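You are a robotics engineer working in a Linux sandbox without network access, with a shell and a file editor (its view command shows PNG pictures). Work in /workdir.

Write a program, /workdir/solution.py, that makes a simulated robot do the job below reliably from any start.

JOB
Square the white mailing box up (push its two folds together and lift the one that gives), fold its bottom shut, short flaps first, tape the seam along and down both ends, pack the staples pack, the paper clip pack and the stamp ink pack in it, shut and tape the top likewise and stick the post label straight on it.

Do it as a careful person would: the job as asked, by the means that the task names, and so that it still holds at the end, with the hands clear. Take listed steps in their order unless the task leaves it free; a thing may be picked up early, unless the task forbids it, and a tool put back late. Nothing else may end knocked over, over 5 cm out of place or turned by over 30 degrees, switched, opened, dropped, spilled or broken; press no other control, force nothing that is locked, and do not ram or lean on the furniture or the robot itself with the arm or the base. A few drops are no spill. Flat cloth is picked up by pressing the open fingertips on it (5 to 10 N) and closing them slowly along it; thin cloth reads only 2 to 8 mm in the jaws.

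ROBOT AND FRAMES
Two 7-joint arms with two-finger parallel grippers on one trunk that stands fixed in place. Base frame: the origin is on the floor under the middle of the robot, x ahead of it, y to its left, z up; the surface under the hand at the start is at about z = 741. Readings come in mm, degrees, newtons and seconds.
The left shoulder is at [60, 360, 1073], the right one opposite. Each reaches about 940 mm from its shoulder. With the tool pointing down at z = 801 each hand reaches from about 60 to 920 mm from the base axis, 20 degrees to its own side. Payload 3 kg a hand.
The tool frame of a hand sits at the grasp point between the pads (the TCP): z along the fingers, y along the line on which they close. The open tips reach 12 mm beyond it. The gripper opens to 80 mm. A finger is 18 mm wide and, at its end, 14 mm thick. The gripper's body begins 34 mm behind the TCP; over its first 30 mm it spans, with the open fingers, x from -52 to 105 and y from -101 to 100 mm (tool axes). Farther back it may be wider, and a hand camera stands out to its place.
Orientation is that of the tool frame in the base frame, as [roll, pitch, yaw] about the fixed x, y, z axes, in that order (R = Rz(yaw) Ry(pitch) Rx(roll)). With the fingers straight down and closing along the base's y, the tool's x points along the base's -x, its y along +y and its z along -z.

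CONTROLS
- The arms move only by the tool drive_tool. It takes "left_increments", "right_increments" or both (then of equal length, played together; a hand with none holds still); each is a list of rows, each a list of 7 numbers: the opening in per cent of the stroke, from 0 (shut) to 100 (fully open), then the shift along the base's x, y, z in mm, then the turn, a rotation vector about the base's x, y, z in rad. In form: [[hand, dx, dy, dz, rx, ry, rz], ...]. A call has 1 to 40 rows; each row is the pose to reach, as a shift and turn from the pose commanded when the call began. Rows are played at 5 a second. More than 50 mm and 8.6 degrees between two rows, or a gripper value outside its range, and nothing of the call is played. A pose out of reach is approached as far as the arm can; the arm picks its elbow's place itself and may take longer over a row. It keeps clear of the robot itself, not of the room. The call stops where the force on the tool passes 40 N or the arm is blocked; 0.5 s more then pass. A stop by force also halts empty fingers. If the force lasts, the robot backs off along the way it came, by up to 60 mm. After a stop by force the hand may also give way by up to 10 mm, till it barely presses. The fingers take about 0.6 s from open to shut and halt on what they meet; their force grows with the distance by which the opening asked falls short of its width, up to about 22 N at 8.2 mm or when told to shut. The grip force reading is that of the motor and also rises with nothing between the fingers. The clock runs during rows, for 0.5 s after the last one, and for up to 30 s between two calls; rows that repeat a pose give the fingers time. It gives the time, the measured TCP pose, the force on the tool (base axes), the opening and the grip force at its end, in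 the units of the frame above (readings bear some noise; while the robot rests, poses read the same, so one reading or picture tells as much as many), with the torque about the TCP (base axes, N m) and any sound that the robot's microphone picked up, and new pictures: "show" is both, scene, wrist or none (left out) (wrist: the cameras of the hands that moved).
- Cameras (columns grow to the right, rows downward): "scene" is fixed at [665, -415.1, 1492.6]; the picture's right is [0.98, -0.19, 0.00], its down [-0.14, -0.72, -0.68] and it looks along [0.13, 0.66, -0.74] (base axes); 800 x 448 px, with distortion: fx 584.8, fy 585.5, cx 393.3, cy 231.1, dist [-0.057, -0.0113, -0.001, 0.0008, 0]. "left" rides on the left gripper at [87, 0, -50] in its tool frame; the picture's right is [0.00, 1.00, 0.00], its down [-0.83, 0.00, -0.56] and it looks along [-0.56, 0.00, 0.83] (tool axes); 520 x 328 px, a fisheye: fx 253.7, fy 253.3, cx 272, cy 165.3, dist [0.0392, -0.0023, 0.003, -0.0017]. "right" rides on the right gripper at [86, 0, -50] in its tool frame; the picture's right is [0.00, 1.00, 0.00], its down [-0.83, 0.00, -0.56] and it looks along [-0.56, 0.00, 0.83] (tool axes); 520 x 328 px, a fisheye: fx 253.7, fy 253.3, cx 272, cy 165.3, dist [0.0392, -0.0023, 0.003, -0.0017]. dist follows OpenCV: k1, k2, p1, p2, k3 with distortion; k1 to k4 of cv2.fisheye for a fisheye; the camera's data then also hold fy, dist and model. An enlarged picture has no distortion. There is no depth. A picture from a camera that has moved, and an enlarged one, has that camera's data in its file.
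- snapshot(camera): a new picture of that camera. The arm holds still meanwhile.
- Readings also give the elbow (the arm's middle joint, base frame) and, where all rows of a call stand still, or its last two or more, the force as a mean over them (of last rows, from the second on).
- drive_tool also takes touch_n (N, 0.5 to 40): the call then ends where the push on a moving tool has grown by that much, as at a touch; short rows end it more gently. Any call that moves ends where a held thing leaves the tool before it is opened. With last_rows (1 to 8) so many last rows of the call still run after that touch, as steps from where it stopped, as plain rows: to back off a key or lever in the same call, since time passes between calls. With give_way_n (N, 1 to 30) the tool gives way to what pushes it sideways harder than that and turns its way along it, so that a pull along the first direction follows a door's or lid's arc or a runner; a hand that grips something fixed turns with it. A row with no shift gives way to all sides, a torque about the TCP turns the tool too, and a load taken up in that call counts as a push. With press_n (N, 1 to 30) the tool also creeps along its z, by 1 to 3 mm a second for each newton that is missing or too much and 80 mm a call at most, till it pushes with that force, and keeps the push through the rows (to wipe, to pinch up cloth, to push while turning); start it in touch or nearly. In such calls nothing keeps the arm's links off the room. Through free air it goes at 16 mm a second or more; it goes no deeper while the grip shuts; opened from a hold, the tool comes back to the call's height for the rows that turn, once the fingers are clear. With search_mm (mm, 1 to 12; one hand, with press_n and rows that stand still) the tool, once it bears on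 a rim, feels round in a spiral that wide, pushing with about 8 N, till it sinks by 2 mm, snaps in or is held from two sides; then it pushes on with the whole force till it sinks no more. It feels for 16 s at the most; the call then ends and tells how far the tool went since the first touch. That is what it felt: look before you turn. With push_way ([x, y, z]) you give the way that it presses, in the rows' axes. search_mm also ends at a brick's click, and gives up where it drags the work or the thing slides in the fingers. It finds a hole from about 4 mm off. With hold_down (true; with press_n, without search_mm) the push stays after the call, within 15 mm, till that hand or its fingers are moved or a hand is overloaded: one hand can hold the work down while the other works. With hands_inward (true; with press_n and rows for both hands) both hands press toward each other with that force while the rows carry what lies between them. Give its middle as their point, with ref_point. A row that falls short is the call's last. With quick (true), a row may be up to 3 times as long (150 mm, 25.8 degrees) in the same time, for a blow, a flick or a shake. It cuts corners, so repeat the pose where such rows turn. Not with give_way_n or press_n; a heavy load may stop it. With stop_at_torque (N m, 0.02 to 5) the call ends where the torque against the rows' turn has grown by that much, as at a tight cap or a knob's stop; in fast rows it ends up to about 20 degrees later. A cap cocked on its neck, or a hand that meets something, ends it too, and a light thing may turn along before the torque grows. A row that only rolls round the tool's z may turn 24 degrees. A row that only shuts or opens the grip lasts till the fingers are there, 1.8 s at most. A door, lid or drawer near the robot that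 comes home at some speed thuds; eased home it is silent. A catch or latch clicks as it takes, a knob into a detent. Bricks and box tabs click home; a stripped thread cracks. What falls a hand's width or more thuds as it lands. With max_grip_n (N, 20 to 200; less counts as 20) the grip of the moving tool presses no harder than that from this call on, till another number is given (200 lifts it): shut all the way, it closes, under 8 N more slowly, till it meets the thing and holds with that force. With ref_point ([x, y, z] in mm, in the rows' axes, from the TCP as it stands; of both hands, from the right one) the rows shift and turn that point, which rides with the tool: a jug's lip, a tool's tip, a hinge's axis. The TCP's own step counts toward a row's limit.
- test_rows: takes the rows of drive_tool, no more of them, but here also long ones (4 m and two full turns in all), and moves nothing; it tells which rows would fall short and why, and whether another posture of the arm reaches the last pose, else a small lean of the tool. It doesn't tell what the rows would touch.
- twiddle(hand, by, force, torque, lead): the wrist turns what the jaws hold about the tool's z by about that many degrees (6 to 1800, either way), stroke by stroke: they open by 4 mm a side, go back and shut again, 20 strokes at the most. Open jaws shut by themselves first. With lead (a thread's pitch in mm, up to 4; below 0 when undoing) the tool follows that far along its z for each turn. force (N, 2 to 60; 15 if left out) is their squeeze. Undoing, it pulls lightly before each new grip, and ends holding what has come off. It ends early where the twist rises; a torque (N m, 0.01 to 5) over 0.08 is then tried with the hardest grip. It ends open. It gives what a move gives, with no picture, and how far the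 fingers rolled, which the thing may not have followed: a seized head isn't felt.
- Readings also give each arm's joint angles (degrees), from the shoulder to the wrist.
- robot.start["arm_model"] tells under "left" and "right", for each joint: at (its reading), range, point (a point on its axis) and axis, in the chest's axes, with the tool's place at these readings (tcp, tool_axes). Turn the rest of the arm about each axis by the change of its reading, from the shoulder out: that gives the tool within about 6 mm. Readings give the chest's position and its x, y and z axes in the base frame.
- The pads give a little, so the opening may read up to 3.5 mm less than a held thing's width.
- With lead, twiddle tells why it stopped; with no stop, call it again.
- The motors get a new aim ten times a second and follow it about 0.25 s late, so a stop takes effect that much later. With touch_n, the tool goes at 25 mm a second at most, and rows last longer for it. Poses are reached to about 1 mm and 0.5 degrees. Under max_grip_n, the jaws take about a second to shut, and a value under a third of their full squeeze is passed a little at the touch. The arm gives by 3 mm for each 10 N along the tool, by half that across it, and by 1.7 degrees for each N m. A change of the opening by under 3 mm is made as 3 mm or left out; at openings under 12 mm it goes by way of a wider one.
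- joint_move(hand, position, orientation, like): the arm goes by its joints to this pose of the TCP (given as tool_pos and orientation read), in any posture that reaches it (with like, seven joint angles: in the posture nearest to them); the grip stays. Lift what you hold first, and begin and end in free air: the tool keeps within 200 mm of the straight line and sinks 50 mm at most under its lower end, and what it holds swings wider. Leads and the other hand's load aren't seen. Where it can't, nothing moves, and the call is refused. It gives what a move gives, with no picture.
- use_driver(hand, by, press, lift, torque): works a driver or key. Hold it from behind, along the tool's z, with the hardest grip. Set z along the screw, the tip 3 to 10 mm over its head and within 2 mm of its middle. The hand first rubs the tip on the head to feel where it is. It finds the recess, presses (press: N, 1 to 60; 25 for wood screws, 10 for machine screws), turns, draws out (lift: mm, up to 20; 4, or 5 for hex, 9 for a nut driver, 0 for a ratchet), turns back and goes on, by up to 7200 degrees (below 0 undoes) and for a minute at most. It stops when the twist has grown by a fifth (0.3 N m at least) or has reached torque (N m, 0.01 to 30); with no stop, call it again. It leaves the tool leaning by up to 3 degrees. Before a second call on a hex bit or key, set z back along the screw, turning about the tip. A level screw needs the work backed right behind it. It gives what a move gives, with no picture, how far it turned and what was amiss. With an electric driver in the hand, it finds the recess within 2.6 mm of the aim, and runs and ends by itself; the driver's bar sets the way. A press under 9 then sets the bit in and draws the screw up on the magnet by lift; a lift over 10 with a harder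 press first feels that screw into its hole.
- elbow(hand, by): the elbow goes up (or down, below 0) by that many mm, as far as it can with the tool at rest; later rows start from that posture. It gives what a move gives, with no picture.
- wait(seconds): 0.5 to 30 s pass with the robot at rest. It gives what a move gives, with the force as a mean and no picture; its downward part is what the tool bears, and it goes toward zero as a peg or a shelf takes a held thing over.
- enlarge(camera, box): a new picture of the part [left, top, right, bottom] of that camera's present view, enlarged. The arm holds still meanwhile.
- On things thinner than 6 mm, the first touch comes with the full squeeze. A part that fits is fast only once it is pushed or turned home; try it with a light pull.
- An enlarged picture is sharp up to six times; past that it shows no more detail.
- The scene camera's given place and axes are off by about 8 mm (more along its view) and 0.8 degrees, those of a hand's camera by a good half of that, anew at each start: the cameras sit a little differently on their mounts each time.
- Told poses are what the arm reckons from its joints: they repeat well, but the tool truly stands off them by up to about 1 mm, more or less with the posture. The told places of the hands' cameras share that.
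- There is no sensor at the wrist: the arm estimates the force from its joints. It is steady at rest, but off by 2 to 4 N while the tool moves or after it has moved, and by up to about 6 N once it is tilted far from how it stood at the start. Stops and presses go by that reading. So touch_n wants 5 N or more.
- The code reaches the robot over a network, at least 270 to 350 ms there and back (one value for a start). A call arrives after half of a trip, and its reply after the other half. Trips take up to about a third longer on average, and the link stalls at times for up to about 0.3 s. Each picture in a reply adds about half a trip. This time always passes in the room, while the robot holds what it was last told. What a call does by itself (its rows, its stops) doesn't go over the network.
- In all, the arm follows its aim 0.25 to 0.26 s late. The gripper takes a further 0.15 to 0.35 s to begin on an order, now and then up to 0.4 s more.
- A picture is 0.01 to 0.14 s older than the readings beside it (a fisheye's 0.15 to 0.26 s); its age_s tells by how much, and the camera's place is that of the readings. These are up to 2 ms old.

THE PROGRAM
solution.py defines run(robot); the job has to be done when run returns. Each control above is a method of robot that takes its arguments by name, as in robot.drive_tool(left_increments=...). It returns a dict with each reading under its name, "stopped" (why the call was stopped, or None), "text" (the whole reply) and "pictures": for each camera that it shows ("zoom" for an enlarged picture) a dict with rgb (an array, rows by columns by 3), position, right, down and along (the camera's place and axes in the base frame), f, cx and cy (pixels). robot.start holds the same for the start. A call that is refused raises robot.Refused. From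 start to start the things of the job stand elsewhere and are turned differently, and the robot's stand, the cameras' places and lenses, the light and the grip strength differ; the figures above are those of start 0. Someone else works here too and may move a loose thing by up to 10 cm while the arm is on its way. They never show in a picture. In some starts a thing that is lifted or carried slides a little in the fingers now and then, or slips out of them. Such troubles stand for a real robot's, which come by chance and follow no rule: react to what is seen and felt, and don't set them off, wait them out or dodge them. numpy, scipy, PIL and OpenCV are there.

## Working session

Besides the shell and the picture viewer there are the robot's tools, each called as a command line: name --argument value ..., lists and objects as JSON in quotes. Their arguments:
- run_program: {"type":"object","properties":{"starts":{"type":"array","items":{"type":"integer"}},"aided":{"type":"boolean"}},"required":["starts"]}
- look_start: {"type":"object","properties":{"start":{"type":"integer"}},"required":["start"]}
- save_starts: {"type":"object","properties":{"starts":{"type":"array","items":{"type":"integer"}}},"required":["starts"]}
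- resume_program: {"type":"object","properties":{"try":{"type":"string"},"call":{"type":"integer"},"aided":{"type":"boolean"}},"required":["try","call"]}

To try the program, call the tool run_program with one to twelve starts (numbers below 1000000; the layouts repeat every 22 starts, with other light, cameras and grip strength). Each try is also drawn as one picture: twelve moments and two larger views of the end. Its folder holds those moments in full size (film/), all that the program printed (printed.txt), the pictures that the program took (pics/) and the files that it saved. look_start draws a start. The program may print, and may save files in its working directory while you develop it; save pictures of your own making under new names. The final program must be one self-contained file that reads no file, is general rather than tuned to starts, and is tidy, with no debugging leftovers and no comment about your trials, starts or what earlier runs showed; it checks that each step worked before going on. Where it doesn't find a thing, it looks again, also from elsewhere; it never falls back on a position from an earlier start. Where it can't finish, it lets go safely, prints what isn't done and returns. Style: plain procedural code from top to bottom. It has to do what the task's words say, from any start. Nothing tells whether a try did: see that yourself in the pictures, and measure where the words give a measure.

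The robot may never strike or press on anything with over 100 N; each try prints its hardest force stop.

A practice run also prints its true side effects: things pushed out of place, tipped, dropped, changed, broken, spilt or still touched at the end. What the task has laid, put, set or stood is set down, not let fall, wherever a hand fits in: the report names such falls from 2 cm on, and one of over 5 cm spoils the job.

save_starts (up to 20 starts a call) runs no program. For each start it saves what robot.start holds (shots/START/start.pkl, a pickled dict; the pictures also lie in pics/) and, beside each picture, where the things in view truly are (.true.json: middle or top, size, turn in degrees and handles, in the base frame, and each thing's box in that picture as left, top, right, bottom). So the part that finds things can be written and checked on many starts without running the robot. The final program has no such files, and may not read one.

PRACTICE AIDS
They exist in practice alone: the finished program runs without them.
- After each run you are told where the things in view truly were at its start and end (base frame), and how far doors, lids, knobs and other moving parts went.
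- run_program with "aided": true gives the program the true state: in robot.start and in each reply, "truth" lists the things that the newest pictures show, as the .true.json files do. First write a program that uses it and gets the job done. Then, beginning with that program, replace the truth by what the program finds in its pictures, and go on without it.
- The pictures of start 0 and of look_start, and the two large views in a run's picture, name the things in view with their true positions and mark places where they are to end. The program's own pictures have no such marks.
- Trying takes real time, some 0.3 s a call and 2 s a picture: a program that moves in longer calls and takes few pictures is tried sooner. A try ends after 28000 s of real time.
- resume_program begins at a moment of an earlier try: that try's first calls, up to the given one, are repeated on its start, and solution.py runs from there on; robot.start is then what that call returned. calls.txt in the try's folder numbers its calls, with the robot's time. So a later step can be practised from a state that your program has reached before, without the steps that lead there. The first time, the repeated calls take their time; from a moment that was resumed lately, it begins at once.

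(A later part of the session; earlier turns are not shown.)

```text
truly, at the start (base frame, mm): staples pack middle [654.0, 600.0, 763.0], turned -74.0 degrees; white mailing box inside top [635.0, 264.0, 816.0], turned -97.0 degrees; paper clip pack middle [742.0, 618.0, 761.0], turned -84.0 degrees; stamp ink pack middle [717.0, 516.0, 764.0], turned 10.0 degrees; post label middle [840.0, -35.0, 813.0], turned -63.0 degrees; white mailing box right bottom flap middle [573.0, 85.0, 742.0], turned to -0.0 degrees (shut 90.0, open 0.0); white mailing box back bottom flap middle [573.0, 120.0, 749.0], turned to 0.0 degrees (shut 90.0, open 0.0); white mailing box right wall middle [658.0, 75.0, 742.0], turned to 2.0 degrees (shut 90.0, open 0.0); white mailing box back wall middle [662.0, 110.0, 749.0], turned to 178.0 degrees (shut 90.0, open 0.0); white mailing box right top flap middle [742.0, 65.0, 742.0], turned to -0.0 degrees (shut 90.0, open 0.0); red tape gun middle [674.0, -170.0, 767.0], turned -80.0 degrees; white mailing box back top flap middle [750.0, 99.0, 749.0], turned to 0.0 degrees (shut 90.0, open 0.0); white mailing box front bottom flap middle [591.0, 269.0, 740.0], turned to 0.0 degrees (shut 90.0, open 0.0); white mailing box left bottom flap middle [599.0, 303.0, 746.0], turned to 0.0 degrees (shut 90.0, open 0.0); order board middle [706.0, 570.0, 742.0], turned -78.0 degrees; white mailing box left wall middle [683.0, 294.0, 746.0], turned to 2.0 degrees (shut 90.0, open 0.0)
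truly, at the end (base frame, mm): white mailing box middle [615.0, 73.0, 790.0], turned 174.0 degrees; post label middle [623.0, 190.0, 843.0], turned -96.0 degrees; red tape gun middle [672.0, -170.0, 767.0], turned -80.0 degrees; white mailing box right top flap middle [546.0, 159.0, 835.0], turned to 92.9 degrees (shut 90.0, open 0.0); white mailing box front top flap middle [619.0, 111.0, 841.0], turned to 90.3 degrees (shut 90.0, open 0.0); white mailing box right wall middle [508.0, 162.0, 790.0], turned to 87.5 degrees (shut 90.0, open 0.0); white mailing box back top flap middle [620.0, 189.0, 841.0], turned to 90.4 degrees (shut 90.0, open 0.0); white mailing box back wall middle [624.0, 227.0, 790.0], turned to 92.5 degrees (shut 90.0, open 0.0)
truly, parts that move: white mailing box right bottom flap turns from 90 (shut) to 0 (open) degrees: -0 at the start, -0.1 to 154.2 on the way, 90.3 at the end; white mailing box back bottom flap turns from 90 (shut) to 0 (open) degrees: 0 at the start, 0 to 90.4 on the way, 90.1 at the end; white mailing box right wall turns from 90 (shut) to 0 (open) degrees: 2 at the start, 2 to 135 on the way, 87.5 at the end; white mailing box back wall turns from 90 (shut) to 0 (open) degrees: 178 at the start, 45 to 178 on the way, 92.5 at the end; white mailing box right top flap turns from 90 (shut) to 0 (open) degrees: -0 at the start, -0 to 153.2 on the way, 92.9 at the end; white mailing box back top flap turns from 90 (shut) to 0 (open) degrees: 0 at the start, -107.1 to 90.4 on the way, 90.4 at the end; white mailing box front bottom flap turns from 90 (shut) to 0 (open) degrees: 0 at the start, 0 to 90.4 on the way, 90 at the end; white mailing box left bottom flap turns from 90 (shut) to 0 (open) degrees: 0 at the start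, 0 to 154.2 on the way, 90.4 at the end

start 187: the program ran to its end; ended at 1733 s after 787 calls; force stops 0; side effects: none; picture: runs/107_start187/film.png
truly, at the start (base frame, mm): staples pack middle [831.0, 148.0, 760.0], turned -92.0 degrees; white mailing box inside top [685.0, -123.0, 813.0], turned -122.0 degrees; paper clip pack middle [921.0, 138.0, 757.0], turned -102.0 degrees; stamp ink pack middle [865.0, 48.0, 760.0], turned -8.0 degrees; post label middle [783.0, -465.0, 809.0], turned -83.0 degrees; white mailing box back bottom flap middle [568.0, -227.0, 745.0], turned to 0.0 degrees (shut 90.0, open 0.0); white mailing box back wall middle [643.0, -274.0, 745.0], turned to 178.0 degrees (shut 90.0, open 0.0); white mailing box right bottom flap middle [553.0, -258.0, 738.0], turned to -0.0 degrees (shut 90.0, open 0.0); white mailing box back top flap middle [719.0, -321.0, 745.0], turned to 0.0 degrees (shut 90.0, open 0.0); white mailing box front bottom flap middle [648.0, -100.0, 736.0], turned to 0.0 degrees (shut 90.0, open 0.0); white mailing box left bottom flap middle [670.0, -72.0, 743.0], turned to 0.0 degrees (shut 90.0, open 0.0); white mailing box left wall middle [742.0, -117.0, 743.0], turned to 2.0 degrees (shut 90.0, open 0.0); white mailing box front top flap middle [798.0, -194.0, 736.0], turned to 0.0 degrees (shut 90.0, open 0.0); white mailing box left top flap middle [814.0, -162.0, 743.0], turned to 0.0 degrees (shut 90.0, open 0.0); red tape gun middle [613.0, -510.0, 763.0], turned -94.0 degrees; label feeder middle [816.0, -461.0, 772.0], turned -83.0 degrees
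truly, at the end (base frame, mm): white mailing box middle [678.0, -174.0, 787.0], turned -177.0 degrees; post label middle [668.0, -55.0, 839.0], turned -87.0 degrees; red tape gun middle [616.0, -512.0, 763.0], turned -98.0 degrees; white mailing box right top flap middle [598.0, -99.0, 831.0], turned to 93.9 degrees (shut 90.0, open 0.0); white mailing box back wall middle [664.0, -21.0, 787.0], turned to 92.5 degrees (shut 90.0, open 0.0); white mailing box back top flap middle [666.0, -59.0, 837.0], turned to 90.4 degrees (shut 90.0, open 0.0); white mailing box right wall middle [560.0, -103.0, 787.0], turned to 87.5 degrees (shut 90.0, open 0.0); white mailing box front top flap middle [676.0, -136.0, 837.0], turned to 90.3 degrees (shut 90.0, open 0.0)
truly, parts that move: white mailing box back bottom flap turns from 90 (shut) to 0 (open) degrees: 0 at the start, -0.1 to 90.4 on the way, 90 at the end; white mailing box back wall turns from 90 (shut) to 0 (open) degrees: 178 at the start, 45 to 178 on the way, 92.5 at the end; white mailing box right bottom flap turns from 90 (shut) to 0 (open) degrees: -0 at the start, -0.3 to 152.6 on the way, 89.8 at the end; white mailing box back top flap turns from 90 (shut) to 0 (open) degrees: 0 at the start, -105.9 to 90.4 on the way, 90.4 at the end; white mailing box front bottom flap turns from 90 (shut) to 0 (open) degrees: 0 at the start, 0 to 90.4 on the way, 90 at the end; white mailing box left bottom flap turns from 90 (shut) to 0 (open) degrees: 0 at the start, 0 to 151.9 on the way, 89.7 at the end; white mailing box left wall turns from 90 (shut) to 0 (open) degrees: 2 at the start, 2 to 135 on the way, 87.5 at the end; white mailing box front top flap turns from 90 (shut) to 0 (open) degrees: 0 at the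 start, -115.7 to 90.4 on the way, 90.3 at the end
Could not pack the stamp ink pack: the stamp ink pack has slipped out of the jaws.
Could not tape the top: the tape gun has slid in the jaws.
Could not tape the top: the tape gun has slipped out of the jaws.

start 188: the program ran to its end; ended at 1454 s after 679 calls; force stops 0; side effects: none; picture: runs/107_start188/film.png
truly, at the start (base frame, mm): white mailing box middle [730.0, 11.0, 732.0], turned -87.0 degrees; staples pack middle [768.0, 323.0, 756.0], turned -83.0 degrees; white mailing box inside top [685.0, 9.0, 809.0], turned -87.0 degrees; paper clip pack middle [858.0, 327.0, 753.0], turned -93.0 degrees; stamp ink pack middle [818.0, 230.0, 756.0], turned 1.0 degrees; post label middle [856.0, -315.0, 806.0], turned -91.0 degrees; white mailing box back bottom flap middle [650.0, -144.0, 741.0], turned to 0.0 degrees (shut 90.0, open 0.0); white mailing box back wall middle [738.0, -138.0, 741.0], turned to 178.0 degrees (shut 90.0, open 0.0); red tape gun middle [665.0, -378.0, 759.0], turned -70.0 degrees; white mailing box front bottom flap middle [641.0, 6.0, 732.0], turned to 0.0 degrees (shut 90.0, open 0.0); white mailing box left bottom flap middle [643.0, 41.0, 739.0], turned to 0.0 degrees (shut 90.0, open 0.0); white mailing box back top flap middle [827.0, -133.0, 741.0], turned to 0.0 degrees (shut 90.0, open 0.0); order board middle [815.0, 285.0, 734.0], turned -87.0 degrees; white mailing box left wall middle [728.0, 46.0, 739.0], turned to 2.0 degrees (shut 90.0, open 0.0); label feeder middle [889.0, -316.0, 768.0], turned -91.0 degrees; white mailing box front top flap middle [819.0, 16.0, 732.0], turned to 0.0 degrees (shut 90.0, open 0.0)
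truly, at the end (base frame, mm): white mailing box middle [662.0, -40.0, 783.0], turned 174.0 degrees; post label middle [671.0, 79.0, 836.0], turned -96.0 degrees; red tape gun middle [665.0, -373.0, 759.0], turned -70.0 degrees; white mailing box right top flap middle [594.0, 47.0, 827.0], turned to 93.8 degrees (shut 90.0, open 0.0); white mailing box front top flap middle [666.0, -2.0, 833.0], turned to 90.3 degrees (shut 90.0, open 0.0); white mailing box back top flap middle [669.0, 76.0, 833.0], turned to 90.4 degrees (shut 90.0, open 0.0); white mailing box right wall middle [556.0, 50.0, 783.0], turned to 87.5 degrees (shut 90.0, open 0.0); white mailing box back wall middle [673.0, 114.0, 783.0], turned to 92.5 degrees (shut 90.0, open 0.0)
truly, parts that move: white mailing box back bottom flap turns from 90 (shut) to 0 (open) degrees: 0 at the start, -0.1 to 90.4 on the way, 90 at the end; white mailing box back wall turns from 90 (shut) to 0 (open) degrees: 178 at the start, 45 to 178 on the way, 92.5 at the end; white mailing box front bottom flap turns from 90 (shut) to 0 (open) degrees: 0 at the start, 0 to 90.4 on the way, 90 at the end; white mailing box left bottom flap turns from 90 (shut) to 0 (open) degrees: 0 at the start, 0 to 154 on the way, 90.4 at the end; white mailing box back top flap turns from 90 (shut) to 0 (open) degrees: 0 at the start, -107.2 to 90.4 on the way, 90.4 at the end; white mailing box left wall turns from 90 (shut) to 0 (open) degrees: 2 at the start, 2 to 135 on the way, 87.5 at the end; white mailing box front top flap turns from 90 (shut) to 0 (open) degrees: 0 at the start, -106.5 to 90.4 on the way, 90.3 at the end; white mailing box left top flap turns from 90 (shut) to 0 (open) degrees: 0 at the start, 0 to 152.7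 on the way, 92.5 at the end

start 189: the program ran to its end; ended at 1465 s after 696 calls; force stops 0; side effects: none; picture: runs/107_start189/film.png
truly, at the start (base frame, mm): white mailing box middle [724.0, -136.0, 746.0], turned -86.0 degrees; staples pack middle [827.0, 138.0, 769.0], turned -98.0 degrees; white mailing box inside top [679.0, -139.0, 823.0], turned -86.0 degrees; paper clip pack middle [915.0, 119.0, 767.0], turned -108.0 degrees; stamp ink pack middle [850.0, 36.0, 770.0], turned -14.0 degrees; post label middle [765.0, -531.0, 819.0], turned -99.0 degrees; order board middle [862.0, 89.0, 748.0], turned -102.0 degrees; white mailing box back bottom flap middle [646.0, -292.0, 754.0], turned to 0.2 degrees (shut 90.0, open 0.0); white mailing box right bottom flap middle [652.0, -326.0, 748.0], turned to -0.0 degrees (shut 90.0, open 0.0); white mailing box back wall middle [734.0, -285.0, 755.0], turned to 178.0 degrees (shut 90.0, open 0.0); white mailing box left wall middle [721.0, -101.0, 753.0], turned to 2.0 degrees (shut 90.0, open 0.0); white mailing box left bottom flap middle [636.0, -107.0, 753.0], turned to 0.0 degrees (shut 90.0, open 0.0); white mailing box right wall middle [737.0, -321.0, 748.0], turned to 2.0 degrees (shut 90.0, open 0.0); white mailing box left top flap middle [806.0, -95.0, 753.0], turned to 0.0 degrees (shut 90.0, open 0.0); white mailing box front bottom flap middle [635.0, -142.0, 746.0], turned to 0.0 degrees (shut 90.0, open 0.0); white mailing box back top flap middle [823.0, -279.0, 755.0], turned to 0.0 degrees (shut 90.0, open 0.0)
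truly, at the end (base frame, mm): white mailing box middle [657.0, -49.0, 796.0], turned 0.0 degrees; post label middle [654.0, -84.0, 849.0], turned -90.0 degrees; red tape gun middle [601.0, -529.0, 773.0], turned -109.0 degrees; white mailing box left top flap middle [585.0, -125.0, 841.0], turned to 92.9 degrees (shut 90.0, open 0.0); white mailing box front top flap middle [657.0, -87.0, 847.0], turned to 90.4 degrees (shut 90.0, open 0.0); white mailing box left wall middle [547.0, -126.0, 796.0], turned to 88.6 degrees (shut 90.0, open 0.0); white mailing box back top flap middle [661.0, -164.0, 847.0], turned to 90.3 degrees (shut 90.0, open 0.0); white mailing box back wall middle [661.0, -202.0, 796.0], turned to 91.4 degrees (shut 90.0, open 0.0)
truly, parts that move: white mailing box back bottom flap turns from 90 (shut) to 0 (open) degrees: 0.2 at the start, 0.2 to 90.5 on the way, 90 at the end; white mailing box right bottom flap turns from 90 (shut) to 0 (open) degrees: -0 at the start, -0.1 to 153.7 on the way, 90.3 at the end; white mailing box back wall turns from 90 (shut) to 0 (open) degrees: 178 at the start, 45 to 178 on the way, 91.4 at the end; white mailing box left wall turns from 90 (shut) to 0 (open) degrees: 2 at the start, 2 to 135 on the way, 88.6 at the end; white mailing box left bottom flap turns from 90 (shut) to 0 (open) degrees: 0 at the start, 0 to 151.5 on the way, 89.9 at the end; white mailing box right wall turns from 90 (shut) to 0 (open) degrees: 2 at the start, 2 to 135 on the way, 88.6 at the end; white mailing box left top flap turns from 90 (shut) to 0 (open) degrees: 0 at the start, 0 to 153.3 on the way, 92.9 at the end; white mailing box front bottom flap turns from 90 (shut) to 0 (open) degrees: 0 at the start, 0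 to 90.4 on the way, 90.1 at the end

start 190: the program ran to its end; ended at 1443 s after 677 calls; force stops 0; side effects: none; picture: runs/107_start190/film.png
truly, at the start (base frame, mm): staples pack middle [811.0, 267.0, 757.0], turned -89.0 degrees; white mailing box inside top [687.0, -6.0, 810.0], turned -103.0 degrees; paper clip pack middle [901.0, 262.0, 755.0], turned -99.0 degrees; stamp ink pack middle [851.0, 169.0, 758.0], turned -5.0 degrees; post label middle [825.0, -370.0, 807.0], turned -68.0 degrees; white mailing box right bottom flap middle [605.0, -177.0, 736.0], turned to -0.0 degrees (shut 90.0, open 0.0); white mailing box back bottom flap middle [609.0, -142.0, 743.0], turned to 0.0 degrees (shut 90.0, open 0.0); white mailing box right wall middle [687.0, -197.0, 736.0], turned to 2.0 degrees (shut 90.0, open 0.0); white mailing box back wall middle [696.0, -163.0, 743.0], turned to 178.0 degrees (shut 90.0, open 0.0); red tape gun middle [625.0, -457.0, 761.0], turned -85.0 degrees; white mailing box left bottom flap middle [656.0, 37.0, 740.0], turned to 0.0 degrees (shut 90.0, open 0.0); white mailing box right top flap middle [770.0, -216.0, 736.0], turned to -0.0 degrees (shut 90.0, open 0.0); white mailing box back top flap middle [782.0, -183.0, 743.0], turned to 0.0 degrees (shut 90.0, open 0.0); white mailing box front bottom flap middle [644.0, 4.0, 734.0], turned to 0.0 degrees (shut 90.0, open 0.0); order board middle [854.0, 224.0, 736.0], turned -93.0 degrees
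truly, at the end (base frame, mm): white mailing box middle [651.0, -108.0, 784.0], turned 168.0 degrees; post label middle [673.0, 9.0, 837.0], turned -102.0 degrees; red tape gun middle [624.0, -456.0, 761.0], turned -85.0 degrees; white mailing box right top flap middle [591.0, -16.0, 828.0], turned to 94.3 degrees (shut 90.0, open 0.0); white mailing box front top flap middle [658.0, -71.0, 835.0], turned to 90.3 degrees (shut 90.0, open 0.0); white mailing box back top flap middle [668.0, 6.0, 835.0], turned to 90.4 degrees (shut 90.0, open 0.0); white mailing box back wall middle [675.0, 44.0, 784.0], turned to 92.5 degrees (shut 90.0, open 0.0); white mailing box right wall middle [553.0, -10.0, 784.0], turned to 87.5 degrees (shut 90.0, open 0.0)
truly, parts that move: white mailing box right bottom flap turns from 90 (shut) to 0 (open) degrees: -0 at the start, -0.1 to 153.5 on the way, 90.2 at the end; white mailing box back bottom flap turns from 90 (shut) to 0 (open) degrees: 0 at the start, 0 to 90.4 on the way, 90 at the end; white mailing box right wall turns from 90 (shut) to 0 (open) degrees: 2 at the start, 2 to 135 on the way, 87.5 at the end; white mailing box back wall turns from 90 (shut) to 0 (open) degrees: 178 at the start, 45 to 178 on the way, 92.5 at the end; white mailing box left bottom flap turns from 90 (shut) to 0 (open) degrees: 0 at the start, 0 to 153.2 on the way, 89.9 at the end; white mailing box right top flap turns from 90 (shut) to 0 (open) degrees: -0 at the start, -0 to 155.5 on the way, 94.3 at the end; white mailing box back top flap turns from 90 (shut) to 0 (open) degrees: 0 at the start, -105.9 to 90.4 on the way, 90.4 at the end; white mailing box front bottom flap turns from 90 (shut) to 0 (open) degrees: 0 at the start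, 0 to 90.4 on the way, 90 at the end

start 191: the program ran to its end; ended at 1992 s after 814 calls; force stops 1, the hardest at 40 N; side effects: none; picture: runs/107_start191/film.png
truly, at the start (base frame, mm): white mailing box middle [701.0, -101.0, 742.0], turned -70.0 degrees; staples pack middle [796.0, 181.0, 766.0], turned -96.0 degrees; white mailing box inside top [659.0, -116.0, 819.0], turned -70.0 degrees; paper clip pack middle [885.0, 166.0, 763.0], turned -106.0 degrees; stamp ink pack middle [824.0, 80.0, 766.0], turned -12.0 degrees; post label middle [748.0, -431.0, 815.0], turned -119.0 degrees; white mailing box back bottom flap middle [669.0, -272.0, 751.0], turned to 0.0 degrees (shut 90.0, open 0.0); red tape gun middle [569.0, -534.0, 769.0], turned -104.0 degrees; white mailing box front bottom flap middle [617.0, -132.0, 742.0], turned to 0.0 degrees (shut 90.0, open 0.0); white mailing box back wall middle [753.0, -241.0, 751.0], turned to 178.0 degrees (shut 90.0, open 0.0); label feeder middle [777.0, -447.0, 778.0], turned -119.0 degrees; white mailing box left bottom flap middle [609.0, -97.0, 748.0], turned to 0.0 degrees (shut 90.0, open 0.0); order board middle [834.0, 134.0, 744.0], turned -100.0 degrees; white mailing box left wall middle [689.0, -68.0, 748.0], turned to 2.0 degrees (shut 90.0, open 0.0); white mailing box left top flap middle [768.0, -39.0, 748.0], turned to 0.0 degrees (shut 90.0, open 0.0); white mailing box back top flap middle [836.0, -211.0, 751.0], turned to 0.0 degrees (shut 90.0, open 0.0)
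truly, at the end (base frame, mm): white mailing box middle [654.0, -169.0, 793.0], turned -177.0 degrees; post label middle [643.0, -49.0, 845.0], turned -87.0 degrees; red tape gun middle [570.0, -534.0, 769.0], turned -105.0 degrees; white mailing box back wall middle [639.0, -16.0, 792.0], turned to 92.5 degrees (shut 90.0, open 0.0); white mailing box back top flap middle [641.0, -54.0, 843.0], turned to 90.3 degrees (shut 90.0, open 0.0); white mailing box right top flap middle [573.0, -95.0, 837.0], turned to 92.8 degrees (shut 90.0, open 0.0); white mailing box front top flap middle [652.0, -131.0, 843.0], turned to 90.3 degrees (shut 90.0, open 0.0); white mailing box right wall middle [535.0, -99.0, 793.0], turned to 87.5 degrees (shut 90.0, open 0.0)
truly, parts that move: white mailing box back bottom flap turns from 90 (shut) to 0 (open) degrees: 0 at the start, 0 to 90.4 on the way, 90 at the end; white mailing box front bottom flap turns from 90 (shut) to 0 (open) degrees: 0 at the start, 0 to 90.4 on the way, 90 at the end; white mailing box back wall turns from 90 (shut) to 0 (open) degrees: 178 at the start, 45 to 178 on the way, 92.5 at the end; white mailing box left bottom flap turns from 90 (shut) to 0 (open) degrees: 0 at the start, 0 to 152.1 on the way, 89.7 at the end; white mailing box left wall turns from 90 (shut) to 0 (open) degrees: 2 at the start, 2 to 135 on the way, 87.5 at the end; white mailing box left top flap turns from 90 (shut) to 0 (open) degrees: 0 at the start, 0 to 151.1 on the way, 91.5 at the end; white mailing box back top flap turns from 90 (shut) to 0 (open) degrees: 0 at the start, -105.8 to 90.4 on the way, 90.3 at the end; white mailing box front top flap turns from 90 (shut) to 0 (open) degrees: 0 at the start, -108.7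 to 90.4 on the way, 90.3 at the end
Could not tape the bottom: the tape gun has slipped out of the jaws.
Could not put the tape gun back: the tape gun has slipped out of the jaws.

start 192: the program ran to its end; ended at 1425 s after 677 calls; force stops 0; side effects: none; picture: runs/107_start192/film.png
truly, at the start (base frame, mm): white mailing box middle [690.0, 194.0, 750.0], turned -92.0 degrees; staples pack middle [685.0, 530.0, 774.0], turned -70.0 degrees; white mailing box inside top [646.0, 195.0, 827.0], turned -92.0 degrees; paper clip pack middle [772.0, 555.0, 772.0], turned -80.0 degrees; stamp ink pack middle [755.0, 451.0, 775.0], turned 14.0 degrees; post label middle [904.0, -104.0, 824.0], turned -93.0 degrees; white mailing box back wall middle [685.0, 44.0, 759.0], turned to 178.0 degrees (shut 90.0, open 0.0); white mailing box back bottom flap middle [596.0, 47.0, 759.0], turned to 0.0 degrees (shut 90.0, open 0.0); white mailing box back top flap middle [773.0, 40.0, 759.0], turned to 0.0 degrees (shut 90.0, open 0.0); red tape gun middle [721.0, -215.0, 778.0], turned -75.0 degrees; white mailing box front bottom flap middle [601.0, 197.0, 750.0], turned to 0.0 degrees (shut 90.0, open 0.0); white mailing box left bottom flap middle [607.0, 232.0, 757.0], turned to 0.0 degrees (shut 90.0, open 0.0); white mailing box left wall middle [692.0, 229.0, 757.0], turned to 2.0 degrees (shut 90.0, open 0.0); white mailing box front top flap middle [779.0, 190.0, 750.0], turned to 0.0 degrees (shut 90.0, open 0.0); order board middle [740.0, 504.0, 753.0], turned -74.0 degrees; white mailing box left top flap middle [776.0, 225.0, 757.0], turned to 0.0 degrees (shut 90.0, open 0.0)
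truly, at the end (base frame, mm): white mailing box middle [668.0, 172.0, 801.0], turned -12.0 degrees; post label middle [660.0, 137.0, 854.0], turned -102.0 degrees; red tape gun middle [719.0, -211.0, 778.0], turned -75.0 degrees; white mailing box left top flap middle [583.0, 112.0, 847.0], turned to 91.7 degrees (shut 90.0, open 0.0); white mailing box left wall middle [546.0, 118.0, 801.0], turned to 87.5 degrees (shut 90.0, open 0.0); white mailing box back wall middle [643.0, 20.0, 801.0], turned to 92.5 degrees (shut 90.0, open 0.0); white mailing box back top flap middle [650.0, 57.0, 851.0], turned to 90.3 degrees (shut 90.0, open 0.0); white mailing box front top flap middle [660.0, 134.0, 851.0], turned to 90.3 degrees (shut 90.0, open 0.0)
truly, parts that move: white mailing box back wall turns from 90 (shut) to 0 (open) degrees: 178 at the start, 45 to 178 on the way, 92.5 at the end; white mailing box back bottom flap turns from 90 (shut) to 0 (open) degrees: 0 at the start, 0 to 90.4 on the way, 90 at the end; white mailing box back top flap turns from 90 (shut) to 0 (open) degrees: 0 at the start, -107.3 to 90.4 on the way, 90.3 at the end; white mailing box front bottom flap turns from 90 (shut) to 0 (open) degrees: 0 at the start, 0 to 90.4 on the way, 90 at the end; white mailing box left bottom flap turns from 90 (shut) to 0 (open) degrees: 0 at the start, 0 to 152 on the way, 89.8 at the end; white mailing box left wall turns from 90 (shut) to 0 (open) degrees: 2 at the start, 2 to 135 on the way, 87.5 at the end; white mailing box front top flap turns from 90 (shut) to 0 (open) degrees: 0 at the start, -111.1 to 90.4 on the way, 90.3 at the end; white mailing box left top flap turns from 90 (shut) to 0 (open) degrees: 0 at the start, -0.2 to 151.2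 on the way, 91.7 at the end

start 193: the program ran to its end; ended at 1506 s after 679 calls; force stops 0; side effects: none; picture: runs/107_start193/film.png
truly, at the start (base frame, mm): white mailing box middle [729.0, -132.0, 743.0], turned -100.0 degrees; staples pack middle [804.0, 197.0, 766.0], turned -87.0 degrees; white mailing box inside top [685.0, -125.0, 820.0], turned -100.0 degrees; paper clip pack middle [894.0, 196.0, 764.0], turned -97.0 degrees; stamp ink pack middle [848.0, 102.0, 767.0], turned -3.0 degrees; post label middle [760.0, -489.0, 816.0], turned -105.0 degrees; white mailing box back bottom flap middle [615.0, -264.0, 751.0], turned to 0.1 degrees (shut 90.0, open 0.0); white mailing box right bottom flap middle [612.0, -299.0, 745.0], turned to -0.0 degrees (shut 90.0, open 0.0); white mailing box left bottom flap middle [652.0, -83.0, 749.0], turned to 0.0 degrees (shut 90.0, open 0.0); order board middle [849.0, 157.0, 745.0], turned -91.0 degrees; white mailing box back wall middle [702.0, -280.0, 751.0], turned to 178.0 degrees (shut 90.0, open 0.0); white mailing box right wall middle [696.0, -315.0, 745.0], turned to 2.0 degrees (shut 90.0, open 0.0); white mailing box front bottom flap middle [642.0, -117.0, 743.0], turned to 0.0 degrees (shut 90.0, open 0.0); white mailing box left wall middle [735.0, -98.0, 749.0], turned to 2.0 degrees (shut 90.0, open 0.0); red tape gun middle [607.0, -505.0, 770.0], turned -89.0 degrees; white mailing box back top flap middle [790.0, -296.0, 751.0], turned to 0.0 degrees (shut 90.0, open 0.0)
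truly, at the end (base frame, mm): white mailing box middle [640.0, -15.0, 793.0], turned 3.0 degrees; post label middle [643.0, -50.0, 846.0], turned -87.0 degrees; red tape gun middle [608.0, -502.0, 770.0], turned -86.0 degrees; white mailing box front top flap middle [642.0, -53.0, 843.0], turned to 90.4 degrees (shut 90.0, open 0.0); white mailing box left top flap middle [572.0, -95.0, 837.0], turned to 93.4 degrees (shut 90.0, open 0.0); white mailing box back top flap middle [649.0, -130.0, 843.0], turned to 90.4 degrees (shut 90.0, open 0.0); white mailing box left wall middle [534.0, -98.0, 793.0], turned to 88.9 degrees (shut 90.0, open 0.0); white mailing box back wall middle [651.0, -169.0, 793.0], turned to 91.1 degrees (shut 90.0, open 0.0)
truly, parts that move: white mailing box back bottom flap turns from 90 (shut) to 0 (open) degrees: 0.1 at the start, 0.1 to 90.5 on the way, 90 at the end; white mailing box right bottom flap turns from 90 (shut) to 0 (open) degrees: -0 at the start, -0.1 to 153.4 on the way, 90.2 at the end; white mailing box left bottom flap turns from 90 (shut) to 0 (open) degrees: 0 at the start, 0 to 152 on the way, 89.8 at the end; white mailing box back wall turns from 90 (shut) to 0 (open) degrees: 178 at the start, 45 to 178 on the way, 91.1 at the end; white mailing box right wall turns from 90 (shut) to 0 (open) degrees: 2 at the start, 2 to 135 on the way, 88.9 at the end; white mailing box front bottom flap turns from 90 (shut) to 0 (open) degrees: 0 at the start, 0 to 90.4 on the way, 90.2 at the end; white mailing box left wall turns from 90 (shut) to 0 (open) degrees: 2 at the start, 2 to 135 on the way, 88.9 at the end; white mailing box back top flap turns from 90 (shut) to 0 (open) degrees: 0 at the start, -109.3 to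 90.5 on the way, 90.4 at the end

start 195: the program ran to its end; ended at 1506 s after 719 calls; force stops 1, the hardest at 40 N; side effects: none; picture: runs/107_start195/film.png
truly, at the start (base frame, mm): white mailing box middle [717.0, -62.0, 751.0], turned -83.0 degrees; staples pack middle [779.0, 219.0, 775.0], turned -90.0 degrees; white mailing box inside top [672.0, -67.0, 828.0], turned -83.0 degrees; paper clip pack middle [869.0, 212.0, 773.0], turned -100.0 degrees; stamp ink pack middle [817.0, 121.0, 776.0], turned -6.0 degrees; post label middle [795.0, -413.0, 825.0], turned -121.0 degrees; white mailing box back bottom flap middle [647.0, -222.0, 760.0], turned to 0.0 degrees (shut 90.0, open 0.0); white mailing box back wall middle [736.0, -211.0, 760.0], turned to 178.0 degrees (shut 90.0, open 0.0); white mailing box front bottom flap middle [629.0, -73.0, 751.0], turned to 0.0 degrees (shut 90.0, open 0.0); white mailing box left bottom flap middle [628.0, -38.0, 758.0], turned to 0.0 degrees (shut 90.0, open 0.0); white mailing box left wall middle [712.0, -27.0, 758.0], turned to 2.0 degrees (shut 90.0, open 0.0); white mailing box back top flap middle [824.0, -199.0, 760.0], turned to 0.0 degrees (shut 90.0, open 0.0); red tape gun middle [602.0, -484.0, 779.0], turned -97.0 degrees; white mailing box front top flap middle [805.0, -51.0, 751.0], turned to 0.0 degrees (shut 90.0, open 0.0); white mailing box left top flap middle [797.0, -16.0, 758.0], turned to 0.0 degrees (shut 90.0, open 0.0); label feeder middle [823.0, -430.0, 787.0], turned -121.0 degrees
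truly, at the end (base frame, mm): white mailing box middle [662.0, 14.0, 802.0], turned -15.0 degrees; post label middle [656.0, -19.0, 855.0], turned -104.0 degrees; red tape gun middle [602.0, -481.0, 779.0], turned -97.0 degrees; white mailing box back top flap middle [638.0, -99.0, 852.0], turned to 90.3 degrees (shut 90.0, open 0.0); white mailing box left top flap middle [574.0, -41.0, 847.0], turned to 93.1 degrees (shut 90.0, open 0.0); white mailing box back wall middle [629.0, -136.0, 802.0], turned to 92.0 degrees (shut 90.0, open 0.0); white mailing box front top flap middle [653.0, -23.0, 852.0], turned to 90.4 degrees (shut 90.0, open 0.0); white mailing box left wall middle [537.0, -33.0, 802.0], turned to 88.0 degrees (shut 90.0, open 0.0)
truly, parts that move: white mailing box back bottom flap turns from 90 (shut) to 0 (open) degrees: 0 at the start, 0 to 90.5 on the way, 90 at the end; white mailing box back wall turns from 90 (shut) to 0 (open) degrees: 178 at the start, 45 to 178 on the way, 92 at the end; white mailing box front bottom flap turns from 90 (shut) to 0 (open) degrees: 0 at the start, 0 to 90.4 on the way, 90 at the end; white mailing box left bottom flap turns from 90 (shut) to 0 (open) degrees: 0 at the start, 0 to 152.8 on the way, 89.9 at the end; white mailing box left wall turns from 90 (shut) to 0 (open) degrees: 2 at the start, 2 to 135 on the way, 88 at the end; white mailing box back top flap turns from 90 (shut) to 0 (open) degrees: 0 at the start, -106.9 to 90.5 on the way, 90.3 at the end; white mailing box front top flap turns from 90 (shut) to 0 (open) degrees: 0 at the start, -106.6 to 90.4 on the way, 90.4 at the end; white mailing box left top flap turns from 90 (shut) to 0 (open) degrees: 0 at the start, 0 to 153.6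 on the way, 93.1 at the end
```

```bash
cd /workdir; ls runs/107_start183/pics | grep png | tail -42 | tr '\n' ' '; python3 - <<'E'
L=[l.split() for l in open('/workdir/runs/107_start183/calls.txt')]
k="".join({'snapshot':'s','drive_tool':'d','joint_move':'j','wait':'w'}.get(l[3],'?') for l in L)
for i in range(620,len(k),20): print(i+1,k[i:i+20], L[i][1])
E
cat tile.py; sed -n '/^def peeling_way/,$p' p/3ways.py; grep -n "label" p/4shape.py p/6find.py p/5look.py
```

```text
683_right.png 686_left.png 693_right.png 697_right.png 708_right.png 716_left.png 717_right.png 722_right.png 723_scene.png 726_right.png 730_right.png 740_right.png 745_right.png 746_scene.png 763_left.png 764_scene.png 774_left.png 775_right.png 778_left.png 779_right.png 783_left.png 784_scene.png 791_left.png 792_right.png 795_left.png 796_right.png 800_left.png 801_scene.png 808_left.png 809_right.png 812_left.png 813_right.png 817_left.png 818_scene.png 825_left.png 826_right.png 829_left.png 830_right.png 834_left.png 835_scene.png 842_left.png 843_right.png 621 djjddjdssjjdsjdsjjdj 1387.6
641 jdsjjdsdddddddddsddj 1424.1
661 jdjdssjdjdssjdsjjdsd 1461.6
681 ddddddddsjjjdssddjjd 1496.3
701 ddddddjjdjdssdddjddj 1536.9
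721 jdssddssdjdssdddjdds 1583.3
741 sddssdjdssdddjddssdd 1618.9
761 ssdjdssdddjddssddssd 1658.5
781 jdssdddjddssjdjd 1698.1
import sys,glob,cv2,numpy as np,os
# usage: tile.py [-r run[_start]] [-c cols] [-w width] patterns...
a=sys.argv[1:]; run=sorted(glob.glob('/workdir/runs/*'),key=lambda p:int(os.path.basename(p).split('_')[0]))[-1]; cols=2; W=800; out='a'
while a and a[0] in('-r','-c','-w','-o'):
    if a[0]=='-r': k=a[1].split('_'); run=glob.glob('/workdir/runs/%03d_start%s'%(int(k[0]),k[1] if k[1:] else '*'))[0]
    if a[0]=='-c': cols=int(a[1])
    if a[0]=='-w': W=int(a[1])
    if a[0]=='-o': out=a[1]
    a=a[2:]
fs=[]
for p in a or ['*']:
    if p=='film': fs+=sorted(glob.glob(run+'/film/*.png'))
    elif p.startswith('/'): fs+=sorted(glob.glob(run+p))
    elif ':' in p:
        lo,hi=p.split(':'); fs+=[f for f in sorted(glob.glob(run+'/pics/*.png'),key=lambda f:int(os.path.basename(f).split('_')[0]))][int(lo) if lo else None:int(hi) if hi else None]
    else: fs+=[f for f in sorted(glob.glob(run+'/pics/*'+p+'*.png')) if '/000_' not in f]
m0=cv2.imread(fs[0]); H=int(W*m0.shape[0]/m0.shape[1]); ims=[]
for f in fs:
    m=cv2.imread(f); J=f[:-4]+".json"; m=m[::-1,::-1] if os.path.exists(J) and __import__("json").load(open(J))["down"][2]>0.3 else m; s=min(W/m.shape[1],H/m.shape[0]); m=cv2.resize(m,None,fx=s,fy=s,interpolation=cv2.INTER_AREA if s<1 else cv2.INTER_CUBIC)
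    c=np.zeros((H,W,3),np.uint8); c[:m.shape[0],:m.shape[1]]=m[:H,:W]; c=(255*(c/255.)**0.8).astype(np.uint8); cv2.putText(c,os.path.basename(f)[:-4],(4,16),0,0.5,(0,255,255),1); ims.append(c)
while len(ims)%cols: ims.append(ims[0]*0)
cv2.imwrite('/workdir/v/%s.png'%out,np.vstack([np.hstack(ims[i:i+cols]) for i in range(0,len(ims),cols)])); print(run,len(fs))
def peeling_way():
    """The open jaws' lower finger goes under the label's free end and bends it up along its arc."""
    pinch = label_pinch(0, 0, 55, -14) @ frame(-40 * Y)
    under = shifted(pinch, -12 * Z)
    return [under @ frame((0, -16, -85)), under @ frame(-28 * Z), under] + [shifted(pinch, 33 * (X - rot(Y, a) @ X)) for a in (0, 16, 32)]


def labelling_ways(top):
    """The right hand lays the label from its far end back, the left one pins that end down."""
    spot = frame((0, LABEL_SIDE, top))
    lay = [spot @ label_pinch(49 - 66 * cos(a), 66 * sin(a), 50, 16.5) for a in range(60, -1, -10)]
    pin = spot @ frame((33, 18, 0), rot(Z, -20)) @ finger("left", (0, 0, 0), 35, (9, -32, 12), (0, 1))
    return {"left": [shifted(pin, d) for d in ((0, 60, 45), 15 * Z, -7 * Z)], "right": [shifted(lay[0], 50 * Z)] + lay}


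def smoothing_way(top):
    """The shut left fingers press the label on, from end to end."""
    points = [(33, 40)] + [(x, h) for x in (33, 0, -33) for h in (12, -4, 12)] + [(-33, 60)]
    return [finger("left", (x, LABEL_SIDE + 8, top + h), 20, TIP, (0, 1)) for x, h in points]
p/4shape.py:33:               "label feeder": [((33, -59, -75), (140, 59, -2.5)), ((0, -30, -0.2), (100, 30, 0.2))],
p/4shape.py:34:               "label": [((-50, -30, 0), (50, 30, 0.4))],
p/4shape.py:90:    return [(measured(hand) @ inv(hold) @ T, half) for hand, (name, hold) in S["held"].items() if name != "label" for T, half in shape(name)]
p/6find.py:17:    colours = {"box": ["card"] * 12 + ["tape"], "label feeder": ["dark", "paper"], "label": ["paper"], "leaflet": ["card"],
p/6find.py:34:    height, step, turns = {"tape gun": (29, 20, range(-138, -40, 8)), "label feeder": (75, 20, range(-48, 49, 8)),
p/6find.py:49:    return solids("table", "room", "board", "label", name, *["wings"] * (name == "box")) + carried()
```

```bash
cd /workdir && python3 tile.py -r 107_183 -c 3 -w 520 693_right 697_right 708_right 716_left 717_right 723_scene 726_right 730_right 740_right; grep -n -A6 "^def label_pinch" p/3ways.py; sed -n 1,60p p/6find.py
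```

```text
/workdir/runs/107_start183 9
169:def label_pinch(x, z, slope, ahead=0):
170-    """The right jaws, one above the other, pointing along x and down; the point lies so far ahead of their tips."""
171-    T = tool(0 * Z, rot(Y, slope) @ X, -Y)
172-    return shifted(T, (x, 0, z) - at(T, (0, 0, 12 + ahead)))
173-
174-
175-def peeling_way():


def drum(x, y, radius, low, high, colour, count=6):
    side = radius * np.tan(np.pi / 2 / count)
    return [(block(frame((x, y, 0), rot(Z, 180 * i / count)), (-radius, -side, low), (radius, side, high)), colour) for i in range(count)]


def looks(name, form=None):
    """A thing's parts and their colours, in its own frame."""
    if name == "tape gun":
        handle = block(np.eye(4), (-291, 23, -13.5), (-163, 43, 13.5))
        ribbon = block(frame((-10.7, -5.4, 0), rot(Z, 117)), (0, -0.4, -24), (96, 0.4, 24))
        plate = [(block(frame((x, y, -29), rot(Z, turn)), 0 * Z, (length, breadth, 2.5)), "")
                 for x, y, turn, length, breadth in ((-180, 17, 0, 106, 57), (-180, 17, -4.6, 138, 36), (-11, 17, 138, 85, 28))]
        return ([(handle, "red"), (ribbon, "tape")] + plate + drum(*ROLL[:2], 53.2, -23, 23, "tape")
                + drum(*ROLL[:2], 36.6, -24, 24, "red") + drum(0, 0, 12, -25, 25, "tape", 4))
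    colours = {"box": ["card"] * 12 + ["tape"], "label feeder": ["dark", "paper"], "label": ["paper"], "leaflet": ["card"],
               "board": ["board"], "staples pack": ["blue"], "paper clip pack": ["yellow"], "stamp ink pack": ["red"]}
    return list(zip(shape(name, form), colours[name]))


def moved(F, x):
    return level(F) @ frame((x[0], x[1], 0), rot(Z, x[2])) @ inv(level(F)) @ F


def around(F, xs, ys, turns):
    places = np.array([moved(F, (0, 0, turn)) for turn in turns])[:, None].repeat(len(xs) * len(ys), 1)
    places[:, :, :3, 3] = at(level(F), [(x, y, 0) for x in xs for y in ys])
    return places.reshape(-1, 4, 4)


def all_over(name):
    """Places for a thing all over the table; for a pack, none at the gun, whose handle is much like one."""
    height, step, turns = {"tape gun": (29, 20, range(-138, -40, 8)), "label feeder": (75, 20, range(-48, 49, 8)),
                           "box": (0, 25, range(-48, 49, 8) if S["form"]["stance"] == "lying" else range(-90, 90, 10)),
                           "leaflet": (0, 20, range(-18, 19, 6)), "board": (0, 20, range(-18, 19, 6))}.get(name, (8, 15, range(0, 180, 20)))
    if name == "tape gun" and name in S["at"]:
        step, turns = 25, range(0, 360, 12)
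    places = around(shifted(S["at"]["table"], height * Z), range(0, 520, step), range(-1200, 0, step), turns)
    return places[distance(places[:, :3, 3], S["solids"].get("tape gun", [])) > 60] if name in PACKS else places


def flaps_free(form):
    return form["stance"] in ("standing", "upright") and not form["taped"]


def hiding(name):
    """The blocks that may hide a thing."""
    return solids("table", "room", "board", "label", name, *["wings"] * (name == "box")) + carried()


def settle(name, F, pics, form):
    """Fit a thing that stands about there; gives how well it fits, its place and the box's form."""
    own = [b for b, _ in looks(name)]
    start, spread = [0, 0, 0], [12, 12, 6]
    if name == "box":
        start += [form["shear"]] + form["upper"]
        spread += [0.01 if form["shear"] < 5 else 5 if form["stance"] == "lying" else 3] + [8 if flaps_free(form) else 0.01] * 4
    if name in PACKS and F[2, 3] < S["at"]["table"][2, 3] + 14:
        F = shifted(F, (S["at"]["table"][2, 3] - F[2, 3]) * Z)
```

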